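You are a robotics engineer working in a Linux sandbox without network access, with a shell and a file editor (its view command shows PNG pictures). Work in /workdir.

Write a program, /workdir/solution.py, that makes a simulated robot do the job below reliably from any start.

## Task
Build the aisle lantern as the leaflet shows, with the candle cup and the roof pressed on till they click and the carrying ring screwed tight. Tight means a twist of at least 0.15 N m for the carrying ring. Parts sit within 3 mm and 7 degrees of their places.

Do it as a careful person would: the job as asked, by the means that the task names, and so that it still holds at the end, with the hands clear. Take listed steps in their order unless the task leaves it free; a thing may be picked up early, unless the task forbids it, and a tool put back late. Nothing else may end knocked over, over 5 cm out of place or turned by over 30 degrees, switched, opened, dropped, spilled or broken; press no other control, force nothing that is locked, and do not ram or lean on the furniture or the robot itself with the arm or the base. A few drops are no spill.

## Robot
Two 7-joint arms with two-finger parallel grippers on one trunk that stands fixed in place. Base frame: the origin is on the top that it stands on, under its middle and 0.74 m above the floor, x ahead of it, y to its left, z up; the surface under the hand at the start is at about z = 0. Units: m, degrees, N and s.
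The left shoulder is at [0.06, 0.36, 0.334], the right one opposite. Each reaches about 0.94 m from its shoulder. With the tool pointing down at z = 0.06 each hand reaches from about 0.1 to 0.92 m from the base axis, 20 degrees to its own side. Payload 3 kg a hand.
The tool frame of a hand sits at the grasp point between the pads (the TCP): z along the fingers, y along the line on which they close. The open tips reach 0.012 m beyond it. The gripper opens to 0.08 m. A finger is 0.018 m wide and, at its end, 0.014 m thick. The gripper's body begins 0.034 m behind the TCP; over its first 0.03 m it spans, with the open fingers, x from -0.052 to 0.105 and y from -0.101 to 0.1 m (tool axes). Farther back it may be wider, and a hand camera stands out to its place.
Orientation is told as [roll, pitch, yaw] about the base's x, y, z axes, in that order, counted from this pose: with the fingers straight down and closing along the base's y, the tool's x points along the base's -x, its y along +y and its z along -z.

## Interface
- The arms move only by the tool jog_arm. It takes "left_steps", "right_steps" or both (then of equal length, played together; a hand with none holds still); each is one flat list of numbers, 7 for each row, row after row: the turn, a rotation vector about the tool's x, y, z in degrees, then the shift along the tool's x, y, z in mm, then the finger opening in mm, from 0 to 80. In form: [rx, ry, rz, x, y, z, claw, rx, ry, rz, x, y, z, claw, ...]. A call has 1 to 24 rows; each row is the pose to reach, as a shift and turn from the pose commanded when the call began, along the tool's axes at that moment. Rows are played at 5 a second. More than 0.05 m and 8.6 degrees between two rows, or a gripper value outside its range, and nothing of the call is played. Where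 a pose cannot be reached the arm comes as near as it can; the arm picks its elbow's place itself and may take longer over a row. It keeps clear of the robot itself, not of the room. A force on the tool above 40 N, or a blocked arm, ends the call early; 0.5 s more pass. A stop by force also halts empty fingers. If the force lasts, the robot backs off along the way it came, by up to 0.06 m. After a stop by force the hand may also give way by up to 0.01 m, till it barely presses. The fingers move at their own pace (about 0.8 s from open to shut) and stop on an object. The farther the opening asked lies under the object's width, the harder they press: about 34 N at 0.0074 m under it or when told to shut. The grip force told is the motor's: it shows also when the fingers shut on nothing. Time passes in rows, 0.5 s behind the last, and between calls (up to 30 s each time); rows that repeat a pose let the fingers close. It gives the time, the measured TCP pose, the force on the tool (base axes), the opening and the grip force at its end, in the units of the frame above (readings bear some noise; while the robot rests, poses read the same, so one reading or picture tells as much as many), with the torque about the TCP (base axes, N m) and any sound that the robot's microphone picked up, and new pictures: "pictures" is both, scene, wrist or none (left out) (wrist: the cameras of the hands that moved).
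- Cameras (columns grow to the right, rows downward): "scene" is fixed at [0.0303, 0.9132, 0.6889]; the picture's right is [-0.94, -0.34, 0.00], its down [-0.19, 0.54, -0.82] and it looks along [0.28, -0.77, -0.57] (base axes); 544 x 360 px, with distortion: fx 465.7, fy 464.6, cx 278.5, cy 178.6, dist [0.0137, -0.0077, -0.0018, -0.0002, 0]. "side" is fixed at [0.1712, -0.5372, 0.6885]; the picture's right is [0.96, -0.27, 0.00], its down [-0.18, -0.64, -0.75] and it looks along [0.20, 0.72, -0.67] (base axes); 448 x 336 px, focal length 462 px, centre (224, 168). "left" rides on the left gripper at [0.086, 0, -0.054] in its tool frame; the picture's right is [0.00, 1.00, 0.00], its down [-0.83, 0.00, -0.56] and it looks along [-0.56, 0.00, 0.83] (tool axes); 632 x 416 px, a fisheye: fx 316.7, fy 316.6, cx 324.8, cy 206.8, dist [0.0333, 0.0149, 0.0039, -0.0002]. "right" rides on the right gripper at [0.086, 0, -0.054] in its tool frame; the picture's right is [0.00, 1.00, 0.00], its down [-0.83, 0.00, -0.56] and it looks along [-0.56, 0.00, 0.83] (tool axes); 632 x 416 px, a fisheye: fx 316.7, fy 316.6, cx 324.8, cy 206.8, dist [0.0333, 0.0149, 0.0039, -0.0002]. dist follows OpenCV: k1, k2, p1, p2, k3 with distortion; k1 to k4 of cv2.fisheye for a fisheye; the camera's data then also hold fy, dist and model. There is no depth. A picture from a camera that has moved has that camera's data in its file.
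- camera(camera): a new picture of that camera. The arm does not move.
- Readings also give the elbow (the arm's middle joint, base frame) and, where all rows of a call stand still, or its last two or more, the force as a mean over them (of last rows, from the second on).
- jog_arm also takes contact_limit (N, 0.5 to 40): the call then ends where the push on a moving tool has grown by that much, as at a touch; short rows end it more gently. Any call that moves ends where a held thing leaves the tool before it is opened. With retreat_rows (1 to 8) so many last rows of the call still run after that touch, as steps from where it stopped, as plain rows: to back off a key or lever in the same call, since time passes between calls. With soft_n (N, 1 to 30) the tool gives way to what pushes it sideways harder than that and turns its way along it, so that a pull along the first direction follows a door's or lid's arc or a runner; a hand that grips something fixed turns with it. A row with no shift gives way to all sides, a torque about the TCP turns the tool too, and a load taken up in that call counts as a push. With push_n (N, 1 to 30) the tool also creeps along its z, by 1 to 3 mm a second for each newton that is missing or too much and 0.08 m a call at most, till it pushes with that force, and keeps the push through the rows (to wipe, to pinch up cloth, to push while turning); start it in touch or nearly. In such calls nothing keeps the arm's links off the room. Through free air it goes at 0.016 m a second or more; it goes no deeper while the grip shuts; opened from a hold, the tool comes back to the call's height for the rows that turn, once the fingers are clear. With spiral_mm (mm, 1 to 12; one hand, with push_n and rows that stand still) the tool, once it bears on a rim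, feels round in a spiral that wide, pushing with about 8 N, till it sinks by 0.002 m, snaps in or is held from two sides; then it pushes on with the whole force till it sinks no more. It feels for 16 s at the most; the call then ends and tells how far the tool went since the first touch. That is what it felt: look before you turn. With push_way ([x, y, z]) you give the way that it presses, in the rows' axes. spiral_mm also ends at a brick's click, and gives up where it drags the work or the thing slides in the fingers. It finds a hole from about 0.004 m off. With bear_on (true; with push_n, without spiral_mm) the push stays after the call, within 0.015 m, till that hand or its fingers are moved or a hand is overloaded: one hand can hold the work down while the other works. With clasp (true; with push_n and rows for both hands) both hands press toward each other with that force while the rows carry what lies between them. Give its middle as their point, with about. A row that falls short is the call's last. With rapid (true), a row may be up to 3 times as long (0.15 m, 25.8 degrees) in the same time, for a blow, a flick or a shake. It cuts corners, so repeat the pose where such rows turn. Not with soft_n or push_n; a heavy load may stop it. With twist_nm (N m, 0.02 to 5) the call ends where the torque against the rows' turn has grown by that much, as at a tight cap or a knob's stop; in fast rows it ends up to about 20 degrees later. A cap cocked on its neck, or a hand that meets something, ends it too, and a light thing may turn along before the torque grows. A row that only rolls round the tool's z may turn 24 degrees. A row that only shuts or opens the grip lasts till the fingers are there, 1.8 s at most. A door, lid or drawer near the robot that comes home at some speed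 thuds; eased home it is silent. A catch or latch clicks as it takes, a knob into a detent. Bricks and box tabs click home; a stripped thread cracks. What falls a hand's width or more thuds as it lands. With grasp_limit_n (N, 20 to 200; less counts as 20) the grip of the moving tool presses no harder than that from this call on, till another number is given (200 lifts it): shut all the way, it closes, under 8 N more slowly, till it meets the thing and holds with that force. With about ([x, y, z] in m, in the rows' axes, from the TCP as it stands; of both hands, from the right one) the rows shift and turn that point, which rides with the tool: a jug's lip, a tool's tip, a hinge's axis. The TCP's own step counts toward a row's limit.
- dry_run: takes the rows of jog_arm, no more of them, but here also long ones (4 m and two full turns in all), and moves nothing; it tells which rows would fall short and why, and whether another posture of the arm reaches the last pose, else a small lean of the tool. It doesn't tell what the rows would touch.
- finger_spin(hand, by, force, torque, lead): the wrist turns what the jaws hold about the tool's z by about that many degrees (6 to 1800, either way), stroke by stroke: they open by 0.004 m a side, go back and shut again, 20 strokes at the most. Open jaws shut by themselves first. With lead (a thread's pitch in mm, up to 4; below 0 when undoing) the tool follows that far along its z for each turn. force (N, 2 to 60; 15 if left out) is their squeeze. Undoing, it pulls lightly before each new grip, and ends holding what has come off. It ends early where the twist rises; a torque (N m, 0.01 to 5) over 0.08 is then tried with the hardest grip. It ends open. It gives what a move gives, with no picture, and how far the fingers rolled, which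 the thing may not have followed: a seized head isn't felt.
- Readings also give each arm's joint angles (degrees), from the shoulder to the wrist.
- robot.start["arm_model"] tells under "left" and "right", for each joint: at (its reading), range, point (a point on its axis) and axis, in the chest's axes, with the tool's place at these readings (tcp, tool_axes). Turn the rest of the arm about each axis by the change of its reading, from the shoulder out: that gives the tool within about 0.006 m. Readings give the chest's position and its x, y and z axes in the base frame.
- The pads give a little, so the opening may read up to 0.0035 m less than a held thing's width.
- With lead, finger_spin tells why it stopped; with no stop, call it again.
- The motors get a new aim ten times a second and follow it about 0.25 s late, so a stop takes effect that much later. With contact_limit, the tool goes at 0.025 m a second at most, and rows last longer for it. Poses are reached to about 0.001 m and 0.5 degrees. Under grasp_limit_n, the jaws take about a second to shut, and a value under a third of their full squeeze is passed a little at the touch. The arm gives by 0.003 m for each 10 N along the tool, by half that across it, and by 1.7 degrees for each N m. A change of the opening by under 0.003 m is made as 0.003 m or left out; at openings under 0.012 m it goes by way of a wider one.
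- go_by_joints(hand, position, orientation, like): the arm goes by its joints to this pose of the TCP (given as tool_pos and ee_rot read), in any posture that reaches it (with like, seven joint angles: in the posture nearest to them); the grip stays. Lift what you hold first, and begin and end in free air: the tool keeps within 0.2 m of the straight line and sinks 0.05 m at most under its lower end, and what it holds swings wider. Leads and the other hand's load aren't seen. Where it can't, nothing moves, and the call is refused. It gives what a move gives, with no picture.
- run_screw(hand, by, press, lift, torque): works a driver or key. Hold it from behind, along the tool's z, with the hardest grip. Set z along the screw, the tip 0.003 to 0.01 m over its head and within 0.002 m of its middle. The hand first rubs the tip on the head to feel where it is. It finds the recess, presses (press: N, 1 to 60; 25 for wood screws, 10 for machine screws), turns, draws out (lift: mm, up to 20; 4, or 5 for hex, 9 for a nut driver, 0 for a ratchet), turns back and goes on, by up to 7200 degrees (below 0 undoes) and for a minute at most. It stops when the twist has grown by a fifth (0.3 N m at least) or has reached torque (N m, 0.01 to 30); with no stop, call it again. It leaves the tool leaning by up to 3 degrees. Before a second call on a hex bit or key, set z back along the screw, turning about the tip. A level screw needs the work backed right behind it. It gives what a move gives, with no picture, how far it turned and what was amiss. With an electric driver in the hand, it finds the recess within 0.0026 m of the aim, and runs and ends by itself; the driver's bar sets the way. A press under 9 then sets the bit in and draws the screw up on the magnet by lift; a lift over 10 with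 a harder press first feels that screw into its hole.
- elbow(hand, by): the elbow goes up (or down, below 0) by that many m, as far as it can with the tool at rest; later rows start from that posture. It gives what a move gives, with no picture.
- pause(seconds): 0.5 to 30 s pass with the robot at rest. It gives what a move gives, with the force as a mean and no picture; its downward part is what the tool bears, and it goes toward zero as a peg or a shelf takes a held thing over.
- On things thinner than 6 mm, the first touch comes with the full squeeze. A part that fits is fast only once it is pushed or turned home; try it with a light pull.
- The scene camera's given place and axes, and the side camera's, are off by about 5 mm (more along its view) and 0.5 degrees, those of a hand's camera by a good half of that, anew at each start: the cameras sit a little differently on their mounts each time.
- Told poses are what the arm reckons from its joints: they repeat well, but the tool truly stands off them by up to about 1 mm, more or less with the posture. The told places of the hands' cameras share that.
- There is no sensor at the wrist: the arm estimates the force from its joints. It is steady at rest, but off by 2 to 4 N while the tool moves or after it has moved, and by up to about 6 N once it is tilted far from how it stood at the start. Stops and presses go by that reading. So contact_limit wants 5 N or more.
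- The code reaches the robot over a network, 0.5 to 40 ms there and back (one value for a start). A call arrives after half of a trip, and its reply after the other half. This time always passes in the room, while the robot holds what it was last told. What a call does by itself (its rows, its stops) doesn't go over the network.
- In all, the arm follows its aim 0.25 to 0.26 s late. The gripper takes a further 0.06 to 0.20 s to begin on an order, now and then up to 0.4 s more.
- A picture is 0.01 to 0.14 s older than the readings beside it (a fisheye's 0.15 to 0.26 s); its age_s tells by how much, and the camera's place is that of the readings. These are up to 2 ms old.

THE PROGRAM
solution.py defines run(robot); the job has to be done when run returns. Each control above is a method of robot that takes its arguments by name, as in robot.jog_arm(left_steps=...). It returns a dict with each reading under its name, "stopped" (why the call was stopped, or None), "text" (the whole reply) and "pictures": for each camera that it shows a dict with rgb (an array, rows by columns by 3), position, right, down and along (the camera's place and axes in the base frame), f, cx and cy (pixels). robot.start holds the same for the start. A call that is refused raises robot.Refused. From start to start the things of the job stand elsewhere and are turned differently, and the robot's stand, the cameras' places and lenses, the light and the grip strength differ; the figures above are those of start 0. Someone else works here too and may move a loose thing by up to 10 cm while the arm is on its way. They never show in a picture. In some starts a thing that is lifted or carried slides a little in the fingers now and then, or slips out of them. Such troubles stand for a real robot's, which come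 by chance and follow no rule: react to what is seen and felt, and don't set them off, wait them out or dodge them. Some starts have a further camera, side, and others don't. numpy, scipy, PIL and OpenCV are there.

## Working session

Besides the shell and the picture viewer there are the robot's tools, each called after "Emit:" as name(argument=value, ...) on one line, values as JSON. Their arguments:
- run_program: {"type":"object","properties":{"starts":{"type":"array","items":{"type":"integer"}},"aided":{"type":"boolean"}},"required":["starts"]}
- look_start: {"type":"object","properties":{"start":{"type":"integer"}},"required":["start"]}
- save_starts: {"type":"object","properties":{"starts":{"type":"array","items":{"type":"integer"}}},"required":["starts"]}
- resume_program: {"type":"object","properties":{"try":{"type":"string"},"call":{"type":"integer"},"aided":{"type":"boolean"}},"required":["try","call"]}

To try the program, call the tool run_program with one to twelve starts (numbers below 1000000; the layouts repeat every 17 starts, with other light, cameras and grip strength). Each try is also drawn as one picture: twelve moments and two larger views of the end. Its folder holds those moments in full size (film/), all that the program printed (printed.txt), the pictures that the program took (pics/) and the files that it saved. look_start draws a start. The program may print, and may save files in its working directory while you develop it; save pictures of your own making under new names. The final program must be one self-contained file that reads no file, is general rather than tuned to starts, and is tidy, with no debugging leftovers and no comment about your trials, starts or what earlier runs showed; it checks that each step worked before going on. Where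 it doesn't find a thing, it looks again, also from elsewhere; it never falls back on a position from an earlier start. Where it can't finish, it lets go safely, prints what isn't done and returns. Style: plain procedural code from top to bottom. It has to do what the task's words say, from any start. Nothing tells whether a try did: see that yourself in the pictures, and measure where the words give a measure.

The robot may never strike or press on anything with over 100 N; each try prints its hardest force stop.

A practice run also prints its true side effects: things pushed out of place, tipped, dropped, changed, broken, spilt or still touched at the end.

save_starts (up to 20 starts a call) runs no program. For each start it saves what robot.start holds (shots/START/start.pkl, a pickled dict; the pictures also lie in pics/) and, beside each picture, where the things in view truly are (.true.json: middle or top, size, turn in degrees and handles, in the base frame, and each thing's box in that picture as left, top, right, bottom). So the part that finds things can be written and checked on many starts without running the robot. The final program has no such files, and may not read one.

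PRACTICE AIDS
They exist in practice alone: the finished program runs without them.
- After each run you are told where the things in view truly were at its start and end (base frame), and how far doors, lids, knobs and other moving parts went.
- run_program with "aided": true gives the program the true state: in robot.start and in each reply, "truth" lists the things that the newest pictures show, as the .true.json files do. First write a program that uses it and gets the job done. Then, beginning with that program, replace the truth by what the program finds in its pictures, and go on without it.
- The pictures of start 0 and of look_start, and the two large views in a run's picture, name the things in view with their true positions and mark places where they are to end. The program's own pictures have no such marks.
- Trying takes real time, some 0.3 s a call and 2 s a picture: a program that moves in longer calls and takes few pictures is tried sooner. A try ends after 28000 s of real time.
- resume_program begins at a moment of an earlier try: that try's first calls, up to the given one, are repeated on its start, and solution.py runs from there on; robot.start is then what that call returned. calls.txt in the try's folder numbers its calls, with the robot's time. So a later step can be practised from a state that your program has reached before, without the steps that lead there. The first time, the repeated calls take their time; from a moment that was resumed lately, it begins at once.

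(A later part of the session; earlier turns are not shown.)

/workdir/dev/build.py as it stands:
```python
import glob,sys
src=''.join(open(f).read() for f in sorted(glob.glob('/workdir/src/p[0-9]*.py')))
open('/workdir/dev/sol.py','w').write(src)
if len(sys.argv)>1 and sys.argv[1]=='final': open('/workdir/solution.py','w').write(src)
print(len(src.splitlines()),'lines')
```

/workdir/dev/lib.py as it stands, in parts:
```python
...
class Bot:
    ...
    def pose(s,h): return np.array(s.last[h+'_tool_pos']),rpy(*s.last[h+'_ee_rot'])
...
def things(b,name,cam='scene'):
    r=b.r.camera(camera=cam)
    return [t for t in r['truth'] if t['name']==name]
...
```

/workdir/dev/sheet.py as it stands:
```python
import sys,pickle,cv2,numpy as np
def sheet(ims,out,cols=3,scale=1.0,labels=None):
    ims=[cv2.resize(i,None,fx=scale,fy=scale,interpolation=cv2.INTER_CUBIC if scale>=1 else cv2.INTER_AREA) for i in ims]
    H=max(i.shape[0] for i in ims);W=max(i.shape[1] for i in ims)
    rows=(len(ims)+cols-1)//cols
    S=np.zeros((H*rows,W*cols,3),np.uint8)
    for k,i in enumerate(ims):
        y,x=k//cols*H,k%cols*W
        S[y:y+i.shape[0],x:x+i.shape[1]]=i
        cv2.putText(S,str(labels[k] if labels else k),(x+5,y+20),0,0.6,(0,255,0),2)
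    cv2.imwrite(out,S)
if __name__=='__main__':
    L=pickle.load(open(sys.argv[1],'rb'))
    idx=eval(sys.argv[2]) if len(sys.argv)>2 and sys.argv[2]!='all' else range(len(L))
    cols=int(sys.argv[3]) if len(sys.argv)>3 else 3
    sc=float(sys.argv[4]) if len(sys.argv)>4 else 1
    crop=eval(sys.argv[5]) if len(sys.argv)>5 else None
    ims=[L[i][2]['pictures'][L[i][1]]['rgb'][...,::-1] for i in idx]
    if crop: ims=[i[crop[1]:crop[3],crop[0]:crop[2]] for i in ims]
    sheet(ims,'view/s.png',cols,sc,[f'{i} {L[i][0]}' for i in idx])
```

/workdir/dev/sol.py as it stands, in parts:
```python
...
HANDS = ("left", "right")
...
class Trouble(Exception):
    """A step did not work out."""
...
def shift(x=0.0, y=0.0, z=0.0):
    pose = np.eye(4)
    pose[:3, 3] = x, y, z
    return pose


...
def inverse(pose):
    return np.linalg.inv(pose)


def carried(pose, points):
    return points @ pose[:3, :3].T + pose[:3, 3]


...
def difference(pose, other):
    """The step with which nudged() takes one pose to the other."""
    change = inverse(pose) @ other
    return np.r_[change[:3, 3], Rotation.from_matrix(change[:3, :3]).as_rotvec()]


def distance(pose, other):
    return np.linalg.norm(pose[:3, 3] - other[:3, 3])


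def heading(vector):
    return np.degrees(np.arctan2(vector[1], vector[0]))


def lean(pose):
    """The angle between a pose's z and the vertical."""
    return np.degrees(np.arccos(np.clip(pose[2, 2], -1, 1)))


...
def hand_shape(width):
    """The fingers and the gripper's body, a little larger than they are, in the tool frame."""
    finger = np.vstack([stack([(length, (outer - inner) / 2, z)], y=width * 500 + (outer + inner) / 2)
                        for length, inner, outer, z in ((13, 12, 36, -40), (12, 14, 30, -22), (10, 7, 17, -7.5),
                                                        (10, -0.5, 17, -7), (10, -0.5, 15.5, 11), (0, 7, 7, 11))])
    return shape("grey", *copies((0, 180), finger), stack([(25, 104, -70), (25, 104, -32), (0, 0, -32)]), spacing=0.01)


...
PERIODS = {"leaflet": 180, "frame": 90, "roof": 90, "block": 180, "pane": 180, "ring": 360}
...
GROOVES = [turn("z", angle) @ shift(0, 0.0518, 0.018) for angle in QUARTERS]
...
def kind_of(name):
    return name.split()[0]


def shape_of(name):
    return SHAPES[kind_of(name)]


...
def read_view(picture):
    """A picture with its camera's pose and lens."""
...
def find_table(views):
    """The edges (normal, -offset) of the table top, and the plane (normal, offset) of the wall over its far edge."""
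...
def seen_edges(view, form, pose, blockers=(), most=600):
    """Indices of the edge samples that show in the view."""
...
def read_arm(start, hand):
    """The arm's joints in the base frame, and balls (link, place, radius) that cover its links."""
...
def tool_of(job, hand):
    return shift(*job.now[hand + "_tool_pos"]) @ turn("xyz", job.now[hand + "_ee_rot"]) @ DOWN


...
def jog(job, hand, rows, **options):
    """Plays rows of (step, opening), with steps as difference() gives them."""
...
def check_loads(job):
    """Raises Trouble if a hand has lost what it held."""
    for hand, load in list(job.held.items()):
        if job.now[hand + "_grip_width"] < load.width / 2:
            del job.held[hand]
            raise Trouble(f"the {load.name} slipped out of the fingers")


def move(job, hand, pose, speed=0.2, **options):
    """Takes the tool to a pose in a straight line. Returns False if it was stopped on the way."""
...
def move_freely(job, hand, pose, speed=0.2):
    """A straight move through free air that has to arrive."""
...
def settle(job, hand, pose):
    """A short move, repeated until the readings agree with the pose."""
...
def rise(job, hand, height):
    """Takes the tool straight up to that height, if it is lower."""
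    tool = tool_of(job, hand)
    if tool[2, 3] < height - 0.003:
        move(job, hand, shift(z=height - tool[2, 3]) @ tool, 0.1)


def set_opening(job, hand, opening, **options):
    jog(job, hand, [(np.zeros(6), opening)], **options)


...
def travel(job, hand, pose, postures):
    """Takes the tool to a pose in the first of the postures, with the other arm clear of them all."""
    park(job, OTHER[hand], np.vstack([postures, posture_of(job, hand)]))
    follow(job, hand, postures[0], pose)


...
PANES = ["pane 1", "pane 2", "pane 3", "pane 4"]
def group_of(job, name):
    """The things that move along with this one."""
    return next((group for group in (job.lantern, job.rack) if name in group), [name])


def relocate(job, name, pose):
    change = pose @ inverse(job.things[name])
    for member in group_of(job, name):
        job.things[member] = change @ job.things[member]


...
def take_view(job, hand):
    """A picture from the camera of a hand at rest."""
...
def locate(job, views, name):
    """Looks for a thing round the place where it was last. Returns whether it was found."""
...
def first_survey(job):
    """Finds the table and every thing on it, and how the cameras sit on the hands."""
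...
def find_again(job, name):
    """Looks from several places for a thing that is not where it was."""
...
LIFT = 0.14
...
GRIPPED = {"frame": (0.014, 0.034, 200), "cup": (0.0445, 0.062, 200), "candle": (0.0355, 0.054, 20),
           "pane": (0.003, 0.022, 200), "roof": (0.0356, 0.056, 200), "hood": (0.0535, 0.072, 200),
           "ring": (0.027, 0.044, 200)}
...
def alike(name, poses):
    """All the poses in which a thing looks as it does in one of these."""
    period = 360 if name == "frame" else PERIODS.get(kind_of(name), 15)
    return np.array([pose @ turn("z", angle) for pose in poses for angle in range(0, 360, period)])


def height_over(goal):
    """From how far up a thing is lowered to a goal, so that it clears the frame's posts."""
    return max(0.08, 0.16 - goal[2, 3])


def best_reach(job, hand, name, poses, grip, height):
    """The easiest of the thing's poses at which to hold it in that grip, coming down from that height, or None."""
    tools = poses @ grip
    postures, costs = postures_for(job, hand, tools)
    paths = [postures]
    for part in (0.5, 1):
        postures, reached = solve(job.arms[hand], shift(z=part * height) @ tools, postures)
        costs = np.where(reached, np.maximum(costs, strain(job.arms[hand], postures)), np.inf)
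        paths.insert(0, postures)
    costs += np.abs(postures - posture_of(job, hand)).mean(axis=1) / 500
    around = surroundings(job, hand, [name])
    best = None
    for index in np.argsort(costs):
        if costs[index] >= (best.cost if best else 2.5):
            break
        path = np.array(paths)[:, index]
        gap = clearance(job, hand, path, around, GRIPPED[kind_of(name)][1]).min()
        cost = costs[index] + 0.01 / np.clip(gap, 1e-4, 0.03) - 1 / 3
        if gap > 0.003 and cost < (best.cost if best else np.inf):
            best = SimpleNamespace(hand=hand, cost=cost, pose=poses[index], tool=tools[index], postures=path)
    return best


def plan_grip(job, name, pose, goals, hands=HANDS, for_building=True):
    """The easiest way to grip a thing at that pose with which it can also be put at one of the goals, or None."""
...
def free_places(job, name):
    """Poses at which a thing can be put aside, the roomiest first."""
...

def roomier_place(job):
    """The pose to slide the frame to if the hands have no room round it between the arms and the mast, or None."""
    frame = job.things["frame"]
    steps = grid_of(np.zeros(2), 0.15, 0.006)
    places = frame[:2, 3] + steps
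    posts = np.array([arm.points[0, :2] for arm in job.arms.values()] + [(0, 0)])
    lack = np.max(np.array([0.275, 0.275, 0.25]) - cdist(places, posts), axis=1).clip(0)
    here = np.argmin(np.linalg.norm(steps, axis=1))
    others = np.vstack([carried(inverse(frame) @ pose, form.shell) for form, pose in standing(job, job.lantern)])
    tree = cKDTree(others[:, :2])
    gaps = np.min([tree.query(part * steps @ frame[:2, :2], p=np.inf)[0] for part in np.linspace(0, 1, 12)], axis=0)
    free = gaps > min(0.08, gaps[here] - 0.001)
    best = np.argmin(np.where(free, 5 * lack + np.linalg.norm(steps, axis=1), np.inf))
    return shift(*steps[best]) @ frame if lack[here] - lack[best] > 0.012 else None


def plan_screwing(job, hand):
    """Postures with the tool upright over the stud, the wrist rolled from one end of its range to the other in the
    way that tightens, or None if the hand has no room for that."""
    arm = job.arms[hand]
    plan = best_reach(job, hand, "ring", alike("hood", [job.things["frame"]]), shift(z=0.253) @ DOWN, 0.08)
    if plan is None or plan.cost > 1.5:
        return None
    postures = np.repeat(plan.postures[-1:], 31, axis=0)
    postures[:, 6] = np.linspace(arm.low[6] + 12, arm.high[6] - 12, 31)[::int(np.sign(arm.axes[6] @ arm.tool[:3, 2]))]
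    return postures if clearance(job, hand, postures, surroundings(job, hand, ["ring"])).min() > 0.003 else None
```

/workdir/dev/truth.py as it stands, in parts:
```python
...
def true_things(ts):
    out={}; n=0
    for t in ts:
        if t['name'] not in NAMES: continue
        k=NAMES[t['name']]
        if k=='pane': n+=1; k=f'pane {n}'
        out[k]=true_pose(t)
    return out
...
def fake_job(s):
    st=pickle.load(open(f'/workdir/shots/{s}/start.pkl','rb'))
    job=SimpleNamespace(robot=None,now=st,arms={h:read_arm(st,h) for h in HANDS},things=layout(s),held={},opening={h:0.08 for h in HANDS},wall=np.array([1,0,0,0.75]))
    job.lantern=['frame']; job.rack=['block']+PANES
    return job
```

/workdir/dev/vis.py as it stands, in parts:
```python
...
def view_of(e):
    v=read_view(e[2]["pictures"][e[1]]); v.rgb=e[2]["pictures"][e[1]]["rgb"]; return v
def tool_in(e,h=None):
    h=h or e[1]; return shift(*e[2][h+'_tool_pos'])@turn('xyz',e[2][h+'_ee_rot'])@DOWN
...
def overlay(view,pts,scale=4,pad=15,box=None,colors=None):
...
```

```bash
cd /workdir; cat > src/p7_hands.py <<'E'


# ---------------------------------------------------------------- taking things and putting them down


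def anchor_of(job, name):
    """The thing that shows best where this one is."""
    group = group_of(job, name)
    return "roof" if "roof" in group else group[0]


def look_for(job, hand, name):
    """Finds a thing anew in a picture. Returns how far it is from where it was thought to be."""
    anchor = anchor_of(job, name)
    before = job.things[anchor]
    if not locate(job, [take_view(job, hand)], anchor):
        rise(job, hand, 0.3)
        find_again(job, anchor)
        return np.inf
    points = shape_of(anchor).shell
    return np.linalg.norm(carried(job.things[anchor], points) - carried(before, points), axis=1).max()


def tool_for(job, hand, name, spot, height=0.0):
    """The tool's pose that brings the load, or else the tool itself, that high over a spot on a thing."""
    grip = inverse(job.held[hand].in_tool) if hand in job.held else np.eye(4)
    return shift(z=height) @ job.things[name] @ spot @ grip


def close_in(job, plan, name, spot, low):
    """Goes to a low height over a spot on a thing and lines up by sight. Returns False if the thing has moved."""
    hand = plan.hand
    travel(job, hand, shift(z=plan.height) @ plan.tool, plan.postures)
    if look_for(job, hand, name) > 0.012:
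        return False
    move_freely(job, hand, tool_for(job, hand, name, spot, plan.height))
    if move(job, hand, tool_for(job, hand, name, spot, low), contact_limit=10):
        for _ in range(3):
            if look_for(job, hand, name) > 0.012:
                break
            aim = tool_for(job, hand, name, spot, low)
            error = distance(aim, tool_of(job, hand))
            settle(job, hand, aim)
            if error < 0.002:
                return True
    rise(job, hand, plan.tool[2, 3] + plan.height)
    return False


def grasp(job, hand, name, in_tool, width, squeeze):
    """Shuts the fingers on a thing. Returns False, with the fingers open again, if they do not find its width."""
    opening = job.opening[hand]
    set_opening(job, hand, 0, grasp_limit_n=squeeze)
    found = job.now[hand + "_grip_width"]
    if abs(found - width) > min(0.003, 0.6 * width):
        set_opening(job, hand, opening)
        return False
    job.held[hand] = SimpleNamespace(name=name, in_tool=in_tool, width=found, opening=opening)
    return True


def release(job, hand):
    load = job.held.pop(hand)
    job.things[load.name] = tool_of(job, hand) @ load.in_tool
    set_opening(job, hand, load.opening)


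def take(job, name, plan):
    """Grips a thing as planned. Returns False, with the hand up again, if that has to be planned anew."""
    hand = plan.hand
    width, opening, squeeze = GRIPPED[kind_of(name)]
    grip = inverse(job.things[name]) @ plan.tool
    top = carried(job.things[name], shape_of(name).shell)[:, 2].max()
    set_opening(job, hand, opening)
    if not close_in(job, plan, name, grip, top + 0.025 - plan.tool[2, 3]):
        return False
    if move(job, hand, job.things[name] @ grip, contact_limit=8):
        if grasp(job, hand, name, inverse(plan.tool) @ plan.pose, width, squeeze):
            return True
    rise(job, hand, plan.tool[2, 3] + plan.height)
    return False


def lift(job, hand):
    """Lifts what the hand has gripped off its place."""
    rise(job, hand, tool_of(job, hand)[2, 3] + LIFT)
    if job.held[hand].name in job.rack:
        job.rack.remove(job.held[hand].name)


def put_down(job, hand, spots):
    """Sets the load down at the first of the spots that the hand can reach."""
    load = job.held[hand]
    take_view(job, hand)
    for spot in spots:
        plan = best_reach(job, hand, load.name, alike(load.name, [spot]), inverse(load.in_tool), LIFT)
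        if plan:
            travel(job, hand, shift(z=LIFT) @ plan.tool, plan.postures)
            take_view(job, hand)
            move(job, hand, shift(z=-0.001) @ plan.pose @ inverse(load.in_tool), contact_limit=6)
            if distance(tool_of(job, hand) @ load.in_tool, plan.pose) < 0.005:
                release(job, hand)
                job.things[load.name] = plan.pose
                if kind_of(load.name) == "pane":
                    job.rack.append(load.name)
            rise(job, hand, plan.tool[2, 3] + LIFT)
            if hand not in job.held:
                return
    raise Trouble(f"no place to put the {load.name} down")


def slide_frame(job, goal):
    """Slides the frame over the table by one of its posts."""
    plan = plan_grip(job, "frame", job.things["frame"], [goal])
    if plan is None:
        raise Trouble("no grip on the frame")
    if take(job, "frame", plan):
        hand = plan.hand
        load = job.held.pop(hand)
        move(job, hand, shift(z=0.0005) @ goal @ inverse(load.in_tool), contact_limit=15)
        relocate(job, "frame", shift(z=-0.0005) @ tool_of(job, hand) @ load.in_tool)
        set_opening(job, hand, load.opening)
        rise(job, hand, plan.tool[2, 3] + LIFT)
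        look_for(job, hand, "frame")


def move_aside(job, name, spots):
    """Moves a thing to one of the spots, or else moves what keeps the hands from it."""
    if plan_grip(job, name, job.things[name], [], for_building=False):
        for spot in spots:
            plan = plan_grip(job, name, job.things[name], [spot], for_building=False)
            if plan:
                if take(job, name, plan):
                    lift(job, plan.hand)
                    put_down(job, plan.hand, [spot] + free_places(job, name))
                return
    blocker = blocker_of(job, name)
    if blocker == "frame":
        slide_frame(job, roomier_place(job, name))
    else:
        move_aside(job, blocker, free_places(job, blocker))


def fetch(job, name, seats, hands=HANDS):
    """Lifts a thing in a grip with which it can be put into one of its seats in the frame. Returns the hand."""
    for _ in range(8):
        for hand, load in job.held.items():
            if load.name == name:
                return hand
        goals = [job.things["frame"] @ seat for seat in seats]
        plan = plan_grip(job, name, job.things[name], goals, hands)
        if plan is None:
            move_aside(job, name, (spot for spot in free_places(job, name) if plan_grip(job, name, spot, goals, hands)))
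        elif take(job, name, plan):
            lift(job, plan.hand)
    raise Trouble(f"cannot get hold of the {name}")
E
cat > src/p8_job.py <<'E'


# ---------------------------------------------------------------- building the lantern

# For each part: the height of its foot when it is seated, and how far above that it first meets the lantern.
SEATS = {"cup": (0.018, 0.007), "candle": (0.051, 0.0145), "pane": (0.018, 0.124), "roof": (0.135, 0.007),
         "hood": (0.203, 0.023), "ring": (0.219, 0.007)}


def seats_for(job, name):
    """The poses in the frame at which a part can go."""
    if kind_of(name) != "pane":
        return [shift(z=SEATS[name][0])]
    panes = [job.things[part] for part in job.lantern if kind_of(part) == "pane"]
    return [groove for groove in GROOVES if all(distance(job.things["frame"] @ groove, pane) > 0.02 for pane in panes)]


def height_of_load(job, hand):
    return (tool_of(job, hand) @ job.held[hand].in_tool)[2, 3]


def push(job, hand, force, rows, **options):
    """Presses straight down with that force, then takes the push off again."""
    down = (-tool_of(job, hand)[2, :3]).tolist()
    jog(job, hand, [(np.zeros(6), job.opening[hand])] * rows, push_n=force, push_way=down, **options)
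    ease(job, hand)


def ease(job, hand):
    """Lets the arm's spring relax until the tool barely presses."""
    excess = job.now[hand + "_ft_force"][2] - job.weight - 3
    if excess > 1:
        move(job, hand, shift(z=0.0003 * excess) @ tool_of(job, hand))


def insert(job, hand):
    """Lowers the part in the hand into its seat, and keeps hold of it. Returns the seat."""
    load = job.held[hand]
    name = load.name
    height, entry = SEATS[kind_of(name)]
    for attempt in range(6):
        take_view(job, hand)
        goals = [job.things["frame"] @ seat for seat in seats_for(job, name)]
        plan = best_reach(job, hand, name, alike(name, goals), inverse(load.in_tool), height_over(goals[0]))
        if plan is None:
            put_down(job, hand, free_places(job, name))
            raise Trouble(f"the {name} cannot be set in with this grip")
        seat = inverse(job.things["frame"]) @ plan.pose
        if not close_in(job, plan, "frame", seat, entry + 0.007):
            continue
        job.weight = job.now[hand + "_ft_force"][2]
        job.clicked = False
        for limit in (7, 10):
            if height_of_load(job, hand) > height + 0.002:
                move(job, hand, tool_for(job, hand, "frame", seat, -0.001), contact_limit=limit)
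        print(name, "down", round(height_of_load(job, hand) - height, 4), job.now["stopped"], job.now[hand + "_ft_force"], job.weight, job.clicked)
        if height_of_load(job, hand) > height + entry - 0.003:
            push(job, hand, 10, 5, spiral_mm=3)
            print(name, "spiral", round(height_of_load(job, hand) - height, 4), job.now["stopped"], job.now[hand + "_ft_force"], job.clicked)
        if height_of_load(job, hand) < height + 0.003:
            return seat
        rise(job, hand, plan.tool[2, 3] + plan.height)
    raise Trouble(f"the {name} does not go in")


def press_home(job, hand, forces):
    """Presses the part in the hand down, harder each time, until it clicks."""
    for force in forces:
        if not job.clicked:
            push(job, hand, force, 12)
            print("pressed", force, job.clicked, round(height_of_load(job, hand), 4), job.now[hand + "_ft_force"])
    if not job.clicked:
        raise Trouble(f"the {job.held[hand].name} did not click")


def install(job, name):
    """Fetches a part and sets it into the lantern."""
    hand = fetch(job, name, seats_for(job, name))
    seat = insert(job, hand)
    if name in ("cup", "roof"):
        press_home(job, hand, (14, 20, 26) if name == "cup" else (28, 30, 30))
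    ease(job, hand)
    look_for(job, hand, "frame")
    error = difference(job.things["frame"] @ seat, tool_of(job, hand) @ job.held[hand].in_tool)
    print(name, "seated", np.round(error[:3], 4), np.round(np.degrees(error[3:]), 1))
    release(job, hand)
    job.things[name] = job.things["frame"] @ seat
    job.lantern.append(name)
    rise(job, hand, tool_of(job, hand)[2, 3] + height_over(seat))


def make_room(job):
    """Slides the frame out from between the arms' feet if the hands cannot work round it there."""
    for _ in range(4):
        goal = roomier_place(job)
        if goal is None:
            return
        slide_frame(job, goal)


def begin(robot):
    start = robot.start
    job = SimpleNamespace(robot=robot, now=start, arms={hand: read_arm(start, hand) for hand in HANDS}, things={},
                          held={}, opening={hand: start[hand + "_grip_width"] for hand in HANDS},
                          lantern=["frame"], rack=["block"], clicked=False, weight=0.0)
    views = {name: read_view(picture) for name, picture in start["pictures"].items()}
    job.mounts = {hand: inverse(tool_of(job, hand)) @ views[hand].camera for hand in HANDS}
    job.table, job.wall = find_table(views.values())
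    return job


def run(robot):
    job = begin(robot)
    for hand in HANDS:
        rise(job, hand, 0.4)
    first_survey(job)
    make_room(job)
    for name in ["cup", "candle", *PANES, "roof", "hood"]:
        install(job, name)
E
python3 - <<'E'
import re
p='/workdir/src/p6_plan.py'; s=open(p).read()
s=s.replace("best = SimpleNamespace(hand=hand, cost=cost, pose=poses[index], tool=tools[index], postures=path)","best = SimpleNamespace(hand=hand, cost=cost, pose=poses[index], tool=tools[index], postures=path,\n                                   height=height)")
s=s.replace('''def roomier_place(job):
    """The pose to slide the frame to if the hands have no room round it between the arms and the mast, or None."""''','''def roomier_place(job, hemmed=None):
    """The pose to slide the frame to, away from the arms, the mast and a thing that it hems in, or None."""''')
s=s.replace('''    here = np.argmin(np.linalg.norm(steps, axis=1))
''','''    if hemmed:
        lack += (0.3 - np.linalg.norm(places - job.things[hemmed][:2, 3], axis=1)).clip(0) / 2
    here = np.argmin(np.linalg.norm(steps, axis=1))
''')
s=s.replace('''def plan_screwing(''','''def blocker_of(job, name):
    """The loose neighbour whose absence would help most to grip a thing."""
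    loose = [other for other in ("cup", "candle", "roof", "hood", "ring") if other not in job.lantern + [name]]
    if not set(job.lantern) & set(PANES) and roomier_place(job, name) is not None:
        loose.append("frame")
    costs = {}
    for other in loose:
        away = distance(job.things[other], job.things[name])
        if away < 0.25:
            without = SimpleNamespace(**vars(job))
            without.things = {key: pose for key, pose in job.things.items() if key not in group_of(job, other)}
            plan = plan_grip(without, name, job.things[name], [], for_building=False)
            costs[other] = (plan.cost if plan else 10) + away
    if not costs:
        raise Trouble(f"the hands cannot get at the {name}")
    return min(costs, key=costs.get)


def plan_screwing(''')
open(p,'w').write(s)
E
cat > dev/harness.py <<'E'
import pickle,time,sys,traceback,functools,numpy as np
import sol, truth
LOG=[]; TAG=['']; TRUE={}; JOB=[None]; CALLS=[]
class Spy:
    def __init__(s,r,verbose=False):
        s._r=r; s.start=r.start; s.Refused=r.Refused; s.last=r.start; s.v=verbose; s.truth=[]; s.n=0
    def __getattr__(s,n):
        f=getattr(s._r,n)
        def call(**k):
            r=f(**k); s.n+=1
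            if 'left_tool_pos' in r: s.last=r
            CALLS.append((TAG[0],n,k,{a:b for a,b in r.items() if a!='pictures'}))
            for c,p in (r.get('pictures') or {}).items():
                LOG.append((TAG[0],c,{**s.last,**r,'pictures':{c:p}}))
                s.truth=r.get('truth') or []
                TRUE.clear(); TRUE.update(truth.true_things(s.truth))
            if n=='go_by_joints' and 'like' in k:
                d=np.array(r[k['hand']+'_joint angles'])-k['like']
                if np.abs(d).max()>10: print('  [posture off]',k['hand'],np.round(k['like']),np.round(d))
            if n in('jog_arm','go_by_joints','pause'):
                ex=[l[:150] for l in r['text'].split('\n') if l.startswith('heard') or 'out of reach' in l]
                if r.get('stopped'): ex.append(r['stopped'][:40])
                if ex and s.v: print(f'  [{s.n} t{r["time_s"]:.0f} {TAG[0]}]',ex)
            return r
        return call
def err(name,pose):
    c=[v for k,v in TRUE.items() if sol.kind_of(k)==sol.kind_of(name)]
    if not c: return ''
    t=min(c,key=lambda v:sol.distance(v,pose)); per=sol.PERIODS.get(sol.kind_of(name),0)
    if name=='ring': per=0
    d=(pose[:3,3]-t[:3,3])*1000; a=(sol.heading(pose[:3,0])-sol.heading(t[:3,0])+per/2)%per-per/2 if per else 0
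    return f'err({d[0]:.1f},{d[1]:.1f},{d[2]:.1f};{a:.0f})'
def wrap(name,after=None,tag=None):
    f=getattr(sol,name)
    @functools.wraps(f)
    def g(*a,**k):
        old=TAG[0]
        if tag: TAG[0]=tag(*a,**k)
        try: r=f(*a,**k)
        finally: TAG[0]=old
        if after: after(r,*a,**k)
        return r
    setattr(sol,name,g)
STATE={}
def snap():
    j=JOB[0]
    if j is not None: STATE[len(LOG)-1]=pickle.loads(pickle.dumps({k:v for k,v in vars(j).items() if k not in('robot','now','arms')}))
def instrument():
    def begun(r,*a): JOB[0]=r
    wrap('begin',begun)
    wrap('take_view',lambda r,*a:snap())
    def looked(r,job,hand,name,*a):
        an=sol.anchor_of(job,name); t=f'  #{len(LOG)-1} look {hand[0]} {an} moved {r*1000:.1f} {err(an,job.things[an])}'
        if hand in job.held:
            l=job.held[hand]; t+=f' | {l.name} {err(l.name,sol.tool_of(job,hand)@l.in_tool)}'
        print(t)
    wrap('look_for',looked)
    def took(r,job,name,plan): print(f'take {name} {plan.hand} cost {plan.cost:.1f} lean {180-sol.lean(plan.tool):.0f} ->',r,job.now[plan.hand+'_grip_width'],'t',job.now['time_s'])
    wrap('take',took,lambda job,name,plan:'take '+name)
    wrap('insert',None,lambda job,hand,*a:'ins '+job.held[hand].name)
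    wrap('install',None,lambda job,name:name)
    wrap('put_down',lambda r,*a:print('put down'),lambda job,hand,*a:'put '+job.held[hand].name)
    wrap('slide_frame',lambda r,*a:print('slid frame'))
    wrap('find_again',lambda r,job,name:print('found again',name),lambda job,name:'find '+name)
def save(): pickle.dump(LOG,open('log.pkl','wb')); pickle.dump((STATE,CALLS),open('state.pkl','wb'))
def main(robot,fn=None):
    instrument(); t0=time.time(); spy=Spy(robot,True)
    try: (fn or sol.run)(spy)
    except Exception: traceback.print_exc(file=sys.stdout)
    print('END calls',spy.n,'pics',len(LOG),'sim',spy.last['time_s'],'real',round(time.time()-t0),'cpu',round(time.process_time()))
    save()
E
cat > solution.py <<'E'
import sys
sys.path.insert(0,'/workdir/dev')
import harness
def run(robot): harness.main(robot)
E
cp solution.py dev/stub.py; python3 dev/build.py
```

```text
1425 lines
```

Emit:
run_program(starts=[8], aided=true)

```text
start 8: the program ran to its end; ended at 371 s after 223 calls; force stops 0; side effects: lantern pane is still touched; picture: runs/021_start8/film.png
truly, at the start (base frame, m): lantern frame middle [0.288, 0.005, 0.072], turned -102.0 degrees; votive candle middle [0.503, 0.137, 0.026], turned -175.0 degrees; lantern pane middle [0.457, -0.048, 0.07], turned -2.0 degrees; lantern pane middle [0.455, -0.093, 0.07], turned -2.0 degrees; lantern pane middle [0.453, -0.144, 0.07], turned -2.0 degrees; lantern pane middle [0.451, -0.189, 0.07], turned -2.0 degrees; chimney hood middle [0.285, -0.227, 0.006], turned -51.0 degrees; candle cup middle [0.312, 0.38, 0.024], turned 56.0 degrees; lantern roof middle [0.369, 0.262, 0.046], turned -82.0 degrees; carrying ring middle [0.236, 0.163, 0.01], turned -176.0 degrees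; leaflet middle [0.641, 0.372, 0.133], turned -89.0 degrees; pane block middle [0.454, -0.118, 0.016], turned -92.0 degrees
truly, at the end (base frame, m): lantern frame middle [0.288, 0.005, 0.072], turned -102.0 degrees; votive candle middle [0.288, 0.005, 0.077], turned 158.0 degrees; lantern pane middle [0.457, -0.048, 0.07], turned -2.0 degrees; lantern pane middle [0.455, -0.093, 0.07], turned -2.0 degrees; lantern pane middle [0.453, -0.144, 0.07], turned -2.0 degrees; lantern pane middle [0.335, -0.014, 0.217], turned 78.0 degrees; chimney hood middle [0.285, -0.227, 0.006], turned -51.0 degrees; candle cup middle [0.288, 0.005, 0.042], turned -47.0 degrees; lantern roof middle [0.369, 0.262, 0.046], turned -82.0 degrees; carrying ring middle [0.236, 0.163, 0.01], turned -176.0 degrees; pane block middle [0.454, -0.118, 0.016], turned -92.0 degrees
commanded pose now lies on the row's line, as far along as the tool got [-0.3, 0.8, 0.1] -0.7 False
pane 1 spiral 0.1227 None [0.6, 0.4, 4.5] False
  #32 look r frame moved 0.4 err(0.9,-0.8,-0.5;-0) | pane 1 err(1.2,4.9,1.8;-0)
  #33 look r frame moved 0.1 err(0.9,-0.8,-0.5;-0) | pane 1 err(1.5,4.9,2.0;-0)
  [183 t288 ins pane 1] ['stopped in row 1 (right hand): the force']
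  [184 t289 ins pane 1] ['stopped in row 1 (right hand): the force']
pane 1 down 0.1231 stopped in row 1 (right hand): the force on the tool changed by as much as was asked; the commanded pose now lies on the row's line, as far along as the tool got [-0.6, -0.6, 0.2] -0.6 False
pane 1 spiral 0.1219 None [-0.6, -1.3, 4.1] False
  #35 look r frame moved 1.1 err(0.4,-0.0,-0.5;-0) | pane 1 err(1.3,6.3,2.0;-1)
  #36 look r frame moved 0.2 err(0.2,-0.1,-0.5;-0) | pane 1 err(1.8,6.0,1.7;-1)
  [201 t320 ins pane 1] ['stopped in row 1 (right hand): the force']
  [202 t321 ins pane 1] ['stopped in row 1 (right hand): the force']
pane 1 down 0.1223 stopped in row 1 (right hand): the force on the tool changed by as much as was asked; the commanded pose now lies on the row's line, as far along as the tool got [0.4, 0.5, 0.6] 0.8 False
pane 1 spiral 0.1217 None [0.7, 1.4, 6.3] False
  #38 look r frame moved 0.3 err(0.3,0.2,-0.5;-0) | pane 1 err(0.9,5.7,1.5;-0)
  #39 look r frame moved 0.5 err(0.3,-0.2,-0.5;-0) | pane 1 err(1.3,5.9,1.3;-1)
  [219 t352 ins pane 1] ['stopped in row 1 (right hand): the force']
  [220 t352 ins pane 1] ['stopped in row 1 (right hand): the force']
pane 1 down 0.1227 stopped in row 1 (right hand): the force on the tool changed by as much as was asked; the commanded pose now lies on the row's line, as far along as the tool got [0.2, -0.2, 0.6] -0.3 False
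pane 1 spiral 0.1219 None [1.4, 0.0, 5.0] False
Traceback (most recent call last):
  File "/workdir/dev/harness.py", line 68, in main
    try: (fn or sol.run)(spy)
         ~~~~~~~~~~~~~~~^^^^^
  File "/workdir/dev/sol.py", line 1425, in run
    install(job, name)
    ~~~~~~~^^^^^^^^^^^
  File "/workdir/dev/harness.py", line 39, in g
    try: r=f(*a,**k)
           ~^^^^^^^^
  File "/workdir/dev/sol.py", line 1385, in install
    seat = insert(job, hand)
  File "/workdir/dev/harness.py", line 39, in g
    try: r=f(*a,**k)
           ~^^^^^^^^
  File "/workdir/dev/sol.py", line 1369, in insert
    raise Trouble(f"the {name} does not go in")
sol.Trouble: the pane 1 does not go in
END calls 223 pics 40 sim 371.2 real 891 cpu 27
```

```bash
cd /workdir; head -45 runs/021_start8/printed.txt | cut -c1-170; cd dev; python3 sheet.py ../runs/021_start8/log.pkl "[9,12,13,19,22,24,25,26,27]" 3 0.75; ls ../view
```

```text
  #8 look r cup moved 1.6 err(0.1,0.1,-0.0;0)
  #9 look r cup moved 0.2 err(0.3,0.0,-0.0;0)
take cup right cost 1.1 lean 0 -> True 0.0446 t 83.4
  #11 look r frame moved 2.6 err(0.6,0.0,-0.5;-1) | cup err(-0.3,-0.8,0.0;0)
  #12 look r frame moved 0.9 err(0.7,-0.5,-0.5;-1) | cup err(-0.1,-0.3,0.5;0)
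  [63 t108 ins cup] ['heard: snap', 'stopped in row 2 (right hand): the force']
cup down 0.0002 stopped in row 2 (right hand): the force on the tool changed by as much as was asked; the commanded pose now lies on the row's line, as far along as the t
  #13 look r frame moved 1.4 err(0.6,-1.0,-0.5;-1) | cup err(-0.6,-0.8,0.3;0)
cup seated [ 0.0003 -0.0001  0.0003] [0.1 0.1 1. ]
  #14 look r candle moved 1.4 err(0.7,0.1,-0.0;0)
  #15 look r candle moved 0.5 err(0.2,-0.0,-0.0;0)
take candle right cost 0.7 lean 0 -> True 0.0353 t 134.4
  #17 look r frame moved 2.2 err(0.5,-0.1,-0.5;-1) | candle err(0.1,0.2,-0.0;0)
  #18 look r frame moved 0.3 err(0.7,-0.4,-0.5;-1) | candle err(0.4,-0.1,-0.1;0)
  [97 t154 ins candle] ['stopped in row 2 (right hand): the force']
candle down 0.0005 stopped in row 2 (right hand): the force on the tool changed by as much as was asked; the commanded pose now lies on the row's line, as far along as th
  #19 look r frame moved 0.2 err(0.6,-0.5,-0.5;-1) | candle err(0.7,-0.7,-0.6;0)
candle seated [ 0.0002 -0.0002  0.0004] [0.1 0.  0.3]
  #20 look r block moved 1.2 err(0.9,-0.6,-0.0;-1)
  #21 look r block moved 0.5 err(0.5,-0.6,-0.0;-1)
take pane 1 right cost 0.9 lean 0 -> True 0.0028 t 178.4
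  #23 look r frame moved 1.0 err(1.1,-1.0,-0.5;-0) | pane 1 err(1.4,5.0,0.4;-1)
  #24 look r frame moved 0.4 err(0.9,-0.8,-0.5;-0) | pane 1 err(1.4,6.9,1.5;-0)
  [131 t195 ins pane 1] ['stopped in row 1 (right hand): the force']
  [132 t196 ins pane 1] ['stopped in row 1 (right hand): the force']
pane 1 down 0.1228 stopped in row 1 (right hand): the force on the tool changed by as much as was asked; the commanded pose now lies on the row's line, as far along as th
pane 1 spiral 0.1215 None [1.3, -1.4, 5.0] False
  #26 look r frame moved 0.6 err(0.5,-1.0,-0.5;-0) | pane 1 err(0.7,5.1,1.1;-0)
  #27 look r frame moved 0.4 err(0.8,-0.9,-0.5;-0) | pane 1 err(0.9,5.5,1.4;-1)
  [149 t226 ins pane 1] ['stopped in row 1 (right hand): the force']
  [150 t228 ins pane 1] ['stopped in row 1 (right hand): the force']
pane 1 down 0.1233 stopped in row 1 (right hand): the force on the tool changed by as much as was asked; the commanded pose now lies on the row's line, as far along as th
pane 1 spiral 0.1226 None [-0.4, 1.7, 5.3] False
  #29 look r frame moved 0.3 err(0.7,-0.6,-0.5;-0) | pane 1 err(1.0,6.0,2.3;-0)
  #30 look r frame moved 0.7 err(1.2,-0.8,-0.5;-0) | pane 1 err(1.9,5.6,1.7;-1)
  [167 t258 ins pane 1] ['stopped in row 1 (right hand): the force']
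  [168 t259 ins pane 1] ['stopped in row 1 (right hand): the force']
pane 1 down 0.1229 stopped in row 1 (right hand): the force on the tool changed by as much as was asked; the commanded pose now lies on the row's line, as far along as th
pane 1 spiral 0.1227 None [0.6, 0.4, 4.5] False
  #32 look r frame moved 0.4 err(0.9,-0.8,-0.5;-0) | pane 1 err(1.2,4.9,1.8;-0)
  #33 look r frame moved 0.1 err(0.9,-0.8,-0.5;-0) | pane 1 err(1.5,4.9,2.0;-0)
  [183 t288 ins pane 1] ['stopped in row 1 (right hand): the force']
  [184 t289 ins pane 1] ['stopped in row 1 (right hand): the force']
pane 1 down 0.1231 stopped in row 1 (right hand): the force on the tool changed by as much as was asked; the commanded pose now lies on the row's line, as far along as th
pane 1 spiral 0.1219 None [-0.6, -1.3, 4.1] False
all_left.png
all_right.png
all_scene.png
all_side.png
leaf.png
s.png
s2.png
t.png
```

View /workdir/view/s.png

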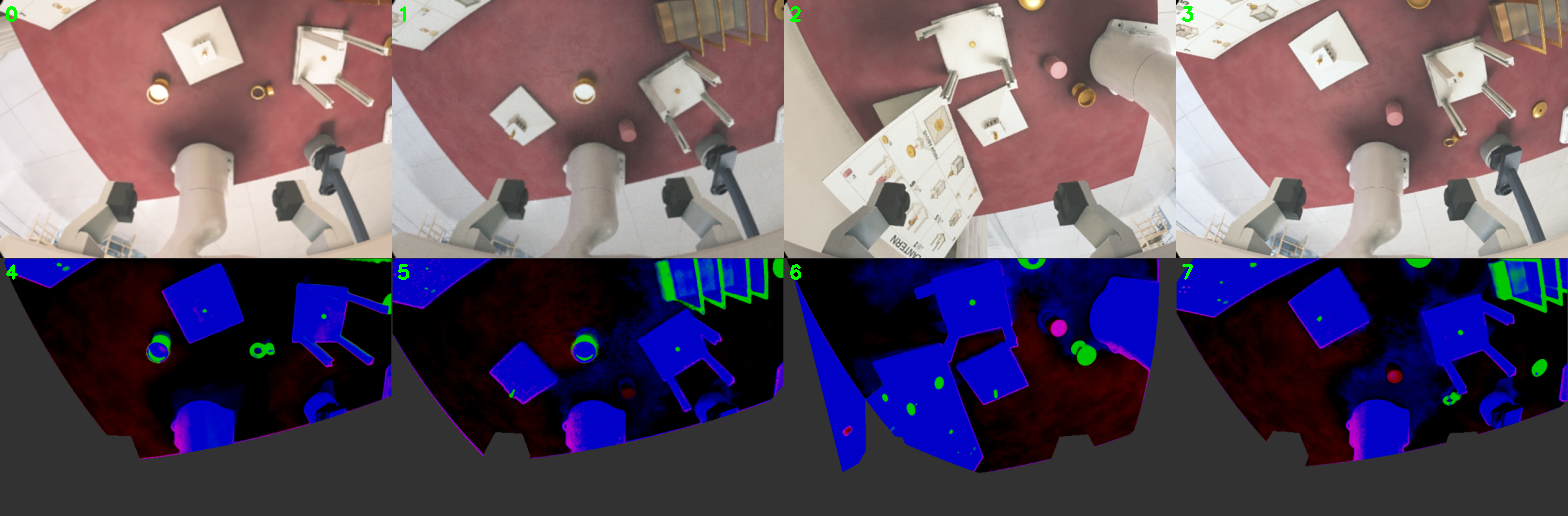

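```bash
cd /workdir/dev; sed -i "s#'view/s.png'#'/workdir/view/s.png'#" sheet.py; python3 sheet.py ../runs/021_start8/log.pkl "[20,21,22,23,24,25]" 3 0.8
```

```text
(no output)
```

View /workdir/view/s.png

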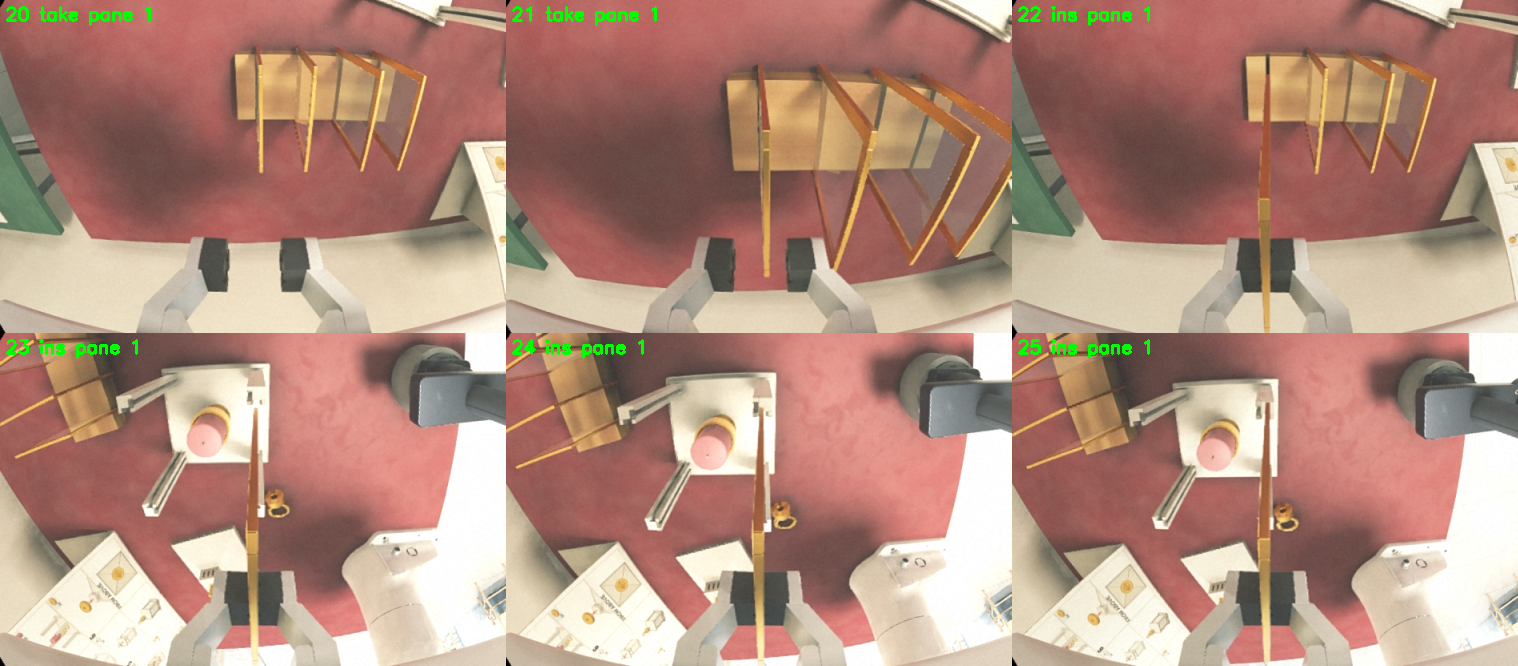

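```bash
cd /workdir/dev; cat >> vis.py <<'E'
def state_of(run):
    return pickle.load(open(f'/workdir/runs/{run}/state.pkl','rb'))
def replay(run,i,L=None,S=None):
    """job and view as they were right after picture i"""
    L=L or load(run); S=S or state_of(run)[0]; e=L[i]; s=int(run.split('start')[1])
    job=fake_job(s%17); vars(job).update(pickle.loads(pickle.dumps(S[i]))); job.now=e[2]
    v=view_of(e); h=e[1]; v.hand=h; v.tool=tool_in(e); v.camera=v.tool@job.mounts[h]
    v.blockers=[(hand_shape(e[2][h+'_grip_width']),v.tool)]
    return job,v,true_things(e[2].get('truth') or [])
E
python3 - <<'E'
from vis import *
run='021_start8'; L=load(run); S,C=state_of(run)
ims=[]
for i in (22,23,25):
    job,v,T=replay(run,i,L,S); nominal=inverse(shift(z=0.114)@DOWN)
    print(np.round(difference(nominal,job.held['right'].in_tool),4), [ (t['centre'],t['tilt']) for t in L[i][2]['truth'] if 'pane' in t['name'] and t['centre'][2]>0.1], v.tool[:3,3])
    f=SHAPES['pane']; P=v.tool@nominal
    pts=carried(P,f.edges[seen_edges(v,f,P,v.blockers),:3])
    for box in ((300,75,340,135),(300,230,340,290)):
        ims.append(overlay(v,pts,7,box=box))
sheet(ims,'../view/s.png',6)
E
```

```text
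[ 0.0017  0.0003  0.0001  0.0017 -0.0031 -0.0082] [([0.452, -0.19, 0.21], 0)] [ 0.4504 -0.1905  0.2621]
[ 0.0068  0.0002  0.0011  0.0007 -0.0398 -0.0061] [([0.238, 0.016, 0.222], 0)] [0.2381 0.0151 0.2738]
[ 0.0076  0.      0.0026 -0.0015 -0.0376 -0.0047] [([0.234, 0.008, 0.22], 6)] [0.2358 0.012  0.272 ]
```

View /workdir/view/s.png

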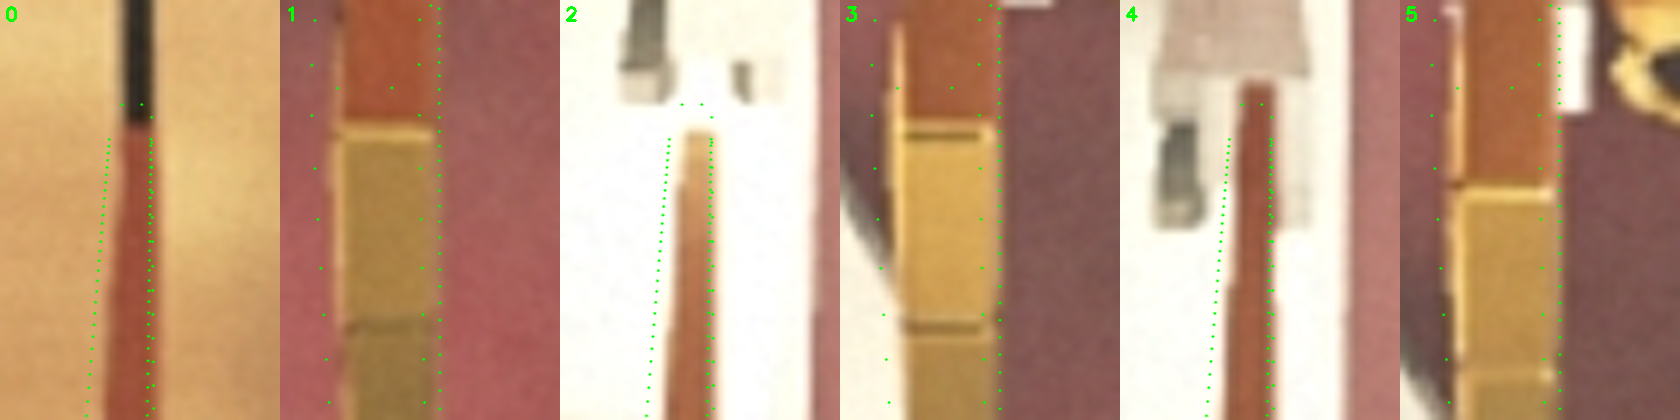

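```bash
cd /workdir/dev; ls ../runs | tr '\n' ' '; python3 - <<'E'
from vis import *
import glob
for f in sorted(glob.glob('../runs/01[5-7]*/log.pkl')+glob.glob('../runs/00[789]*/log.pkl')):
    L=pickle.load(open(f,'rb'))
    print(f,[(i,e[0]) for i,e in enumerate(L) if e[1] in HANDS and 0.001<e[2].get(e[1]+'_grip_width',1)<0.004])
E
```

```text
002_start1 003_start1 004_start8 005_start0 006_start11 007_start11 008_start11 009_start11 010_start11 011_start3 012_start8 013_start0 014_start0 014_start10 014_start14 014_start3 015_start11 016_start11 017_start11 017_start12 017_start7 018_start0 018_start1 018_start2 018_start3 018_start4 018_start5 018_start6 018_start7 018_start8 019_start10 019_start11 019_start12 019_start13 019_start14 019_start15 019_start16 019_start9 020_start10 020_start6 021_start8 ../runs/007_start11/log.pkl []
../runs/008_start11/log.pkl [(2, 'held'), (3, 'over'), (4, 'touch'), (7, 'over'), (8, 'touch'), (11, 'over'), (12, 'touch'), (15, 'over'), (16, 'touch')]
../runs/009_start11/log.pkl []
../runs/015_start11/log.pkl []
../runs/016_start11/log.pkl []
../runs/017_start11/log.pkl []
../runs/017_start12/log.pkl []
../runs/017_start7/log.pkl []
```

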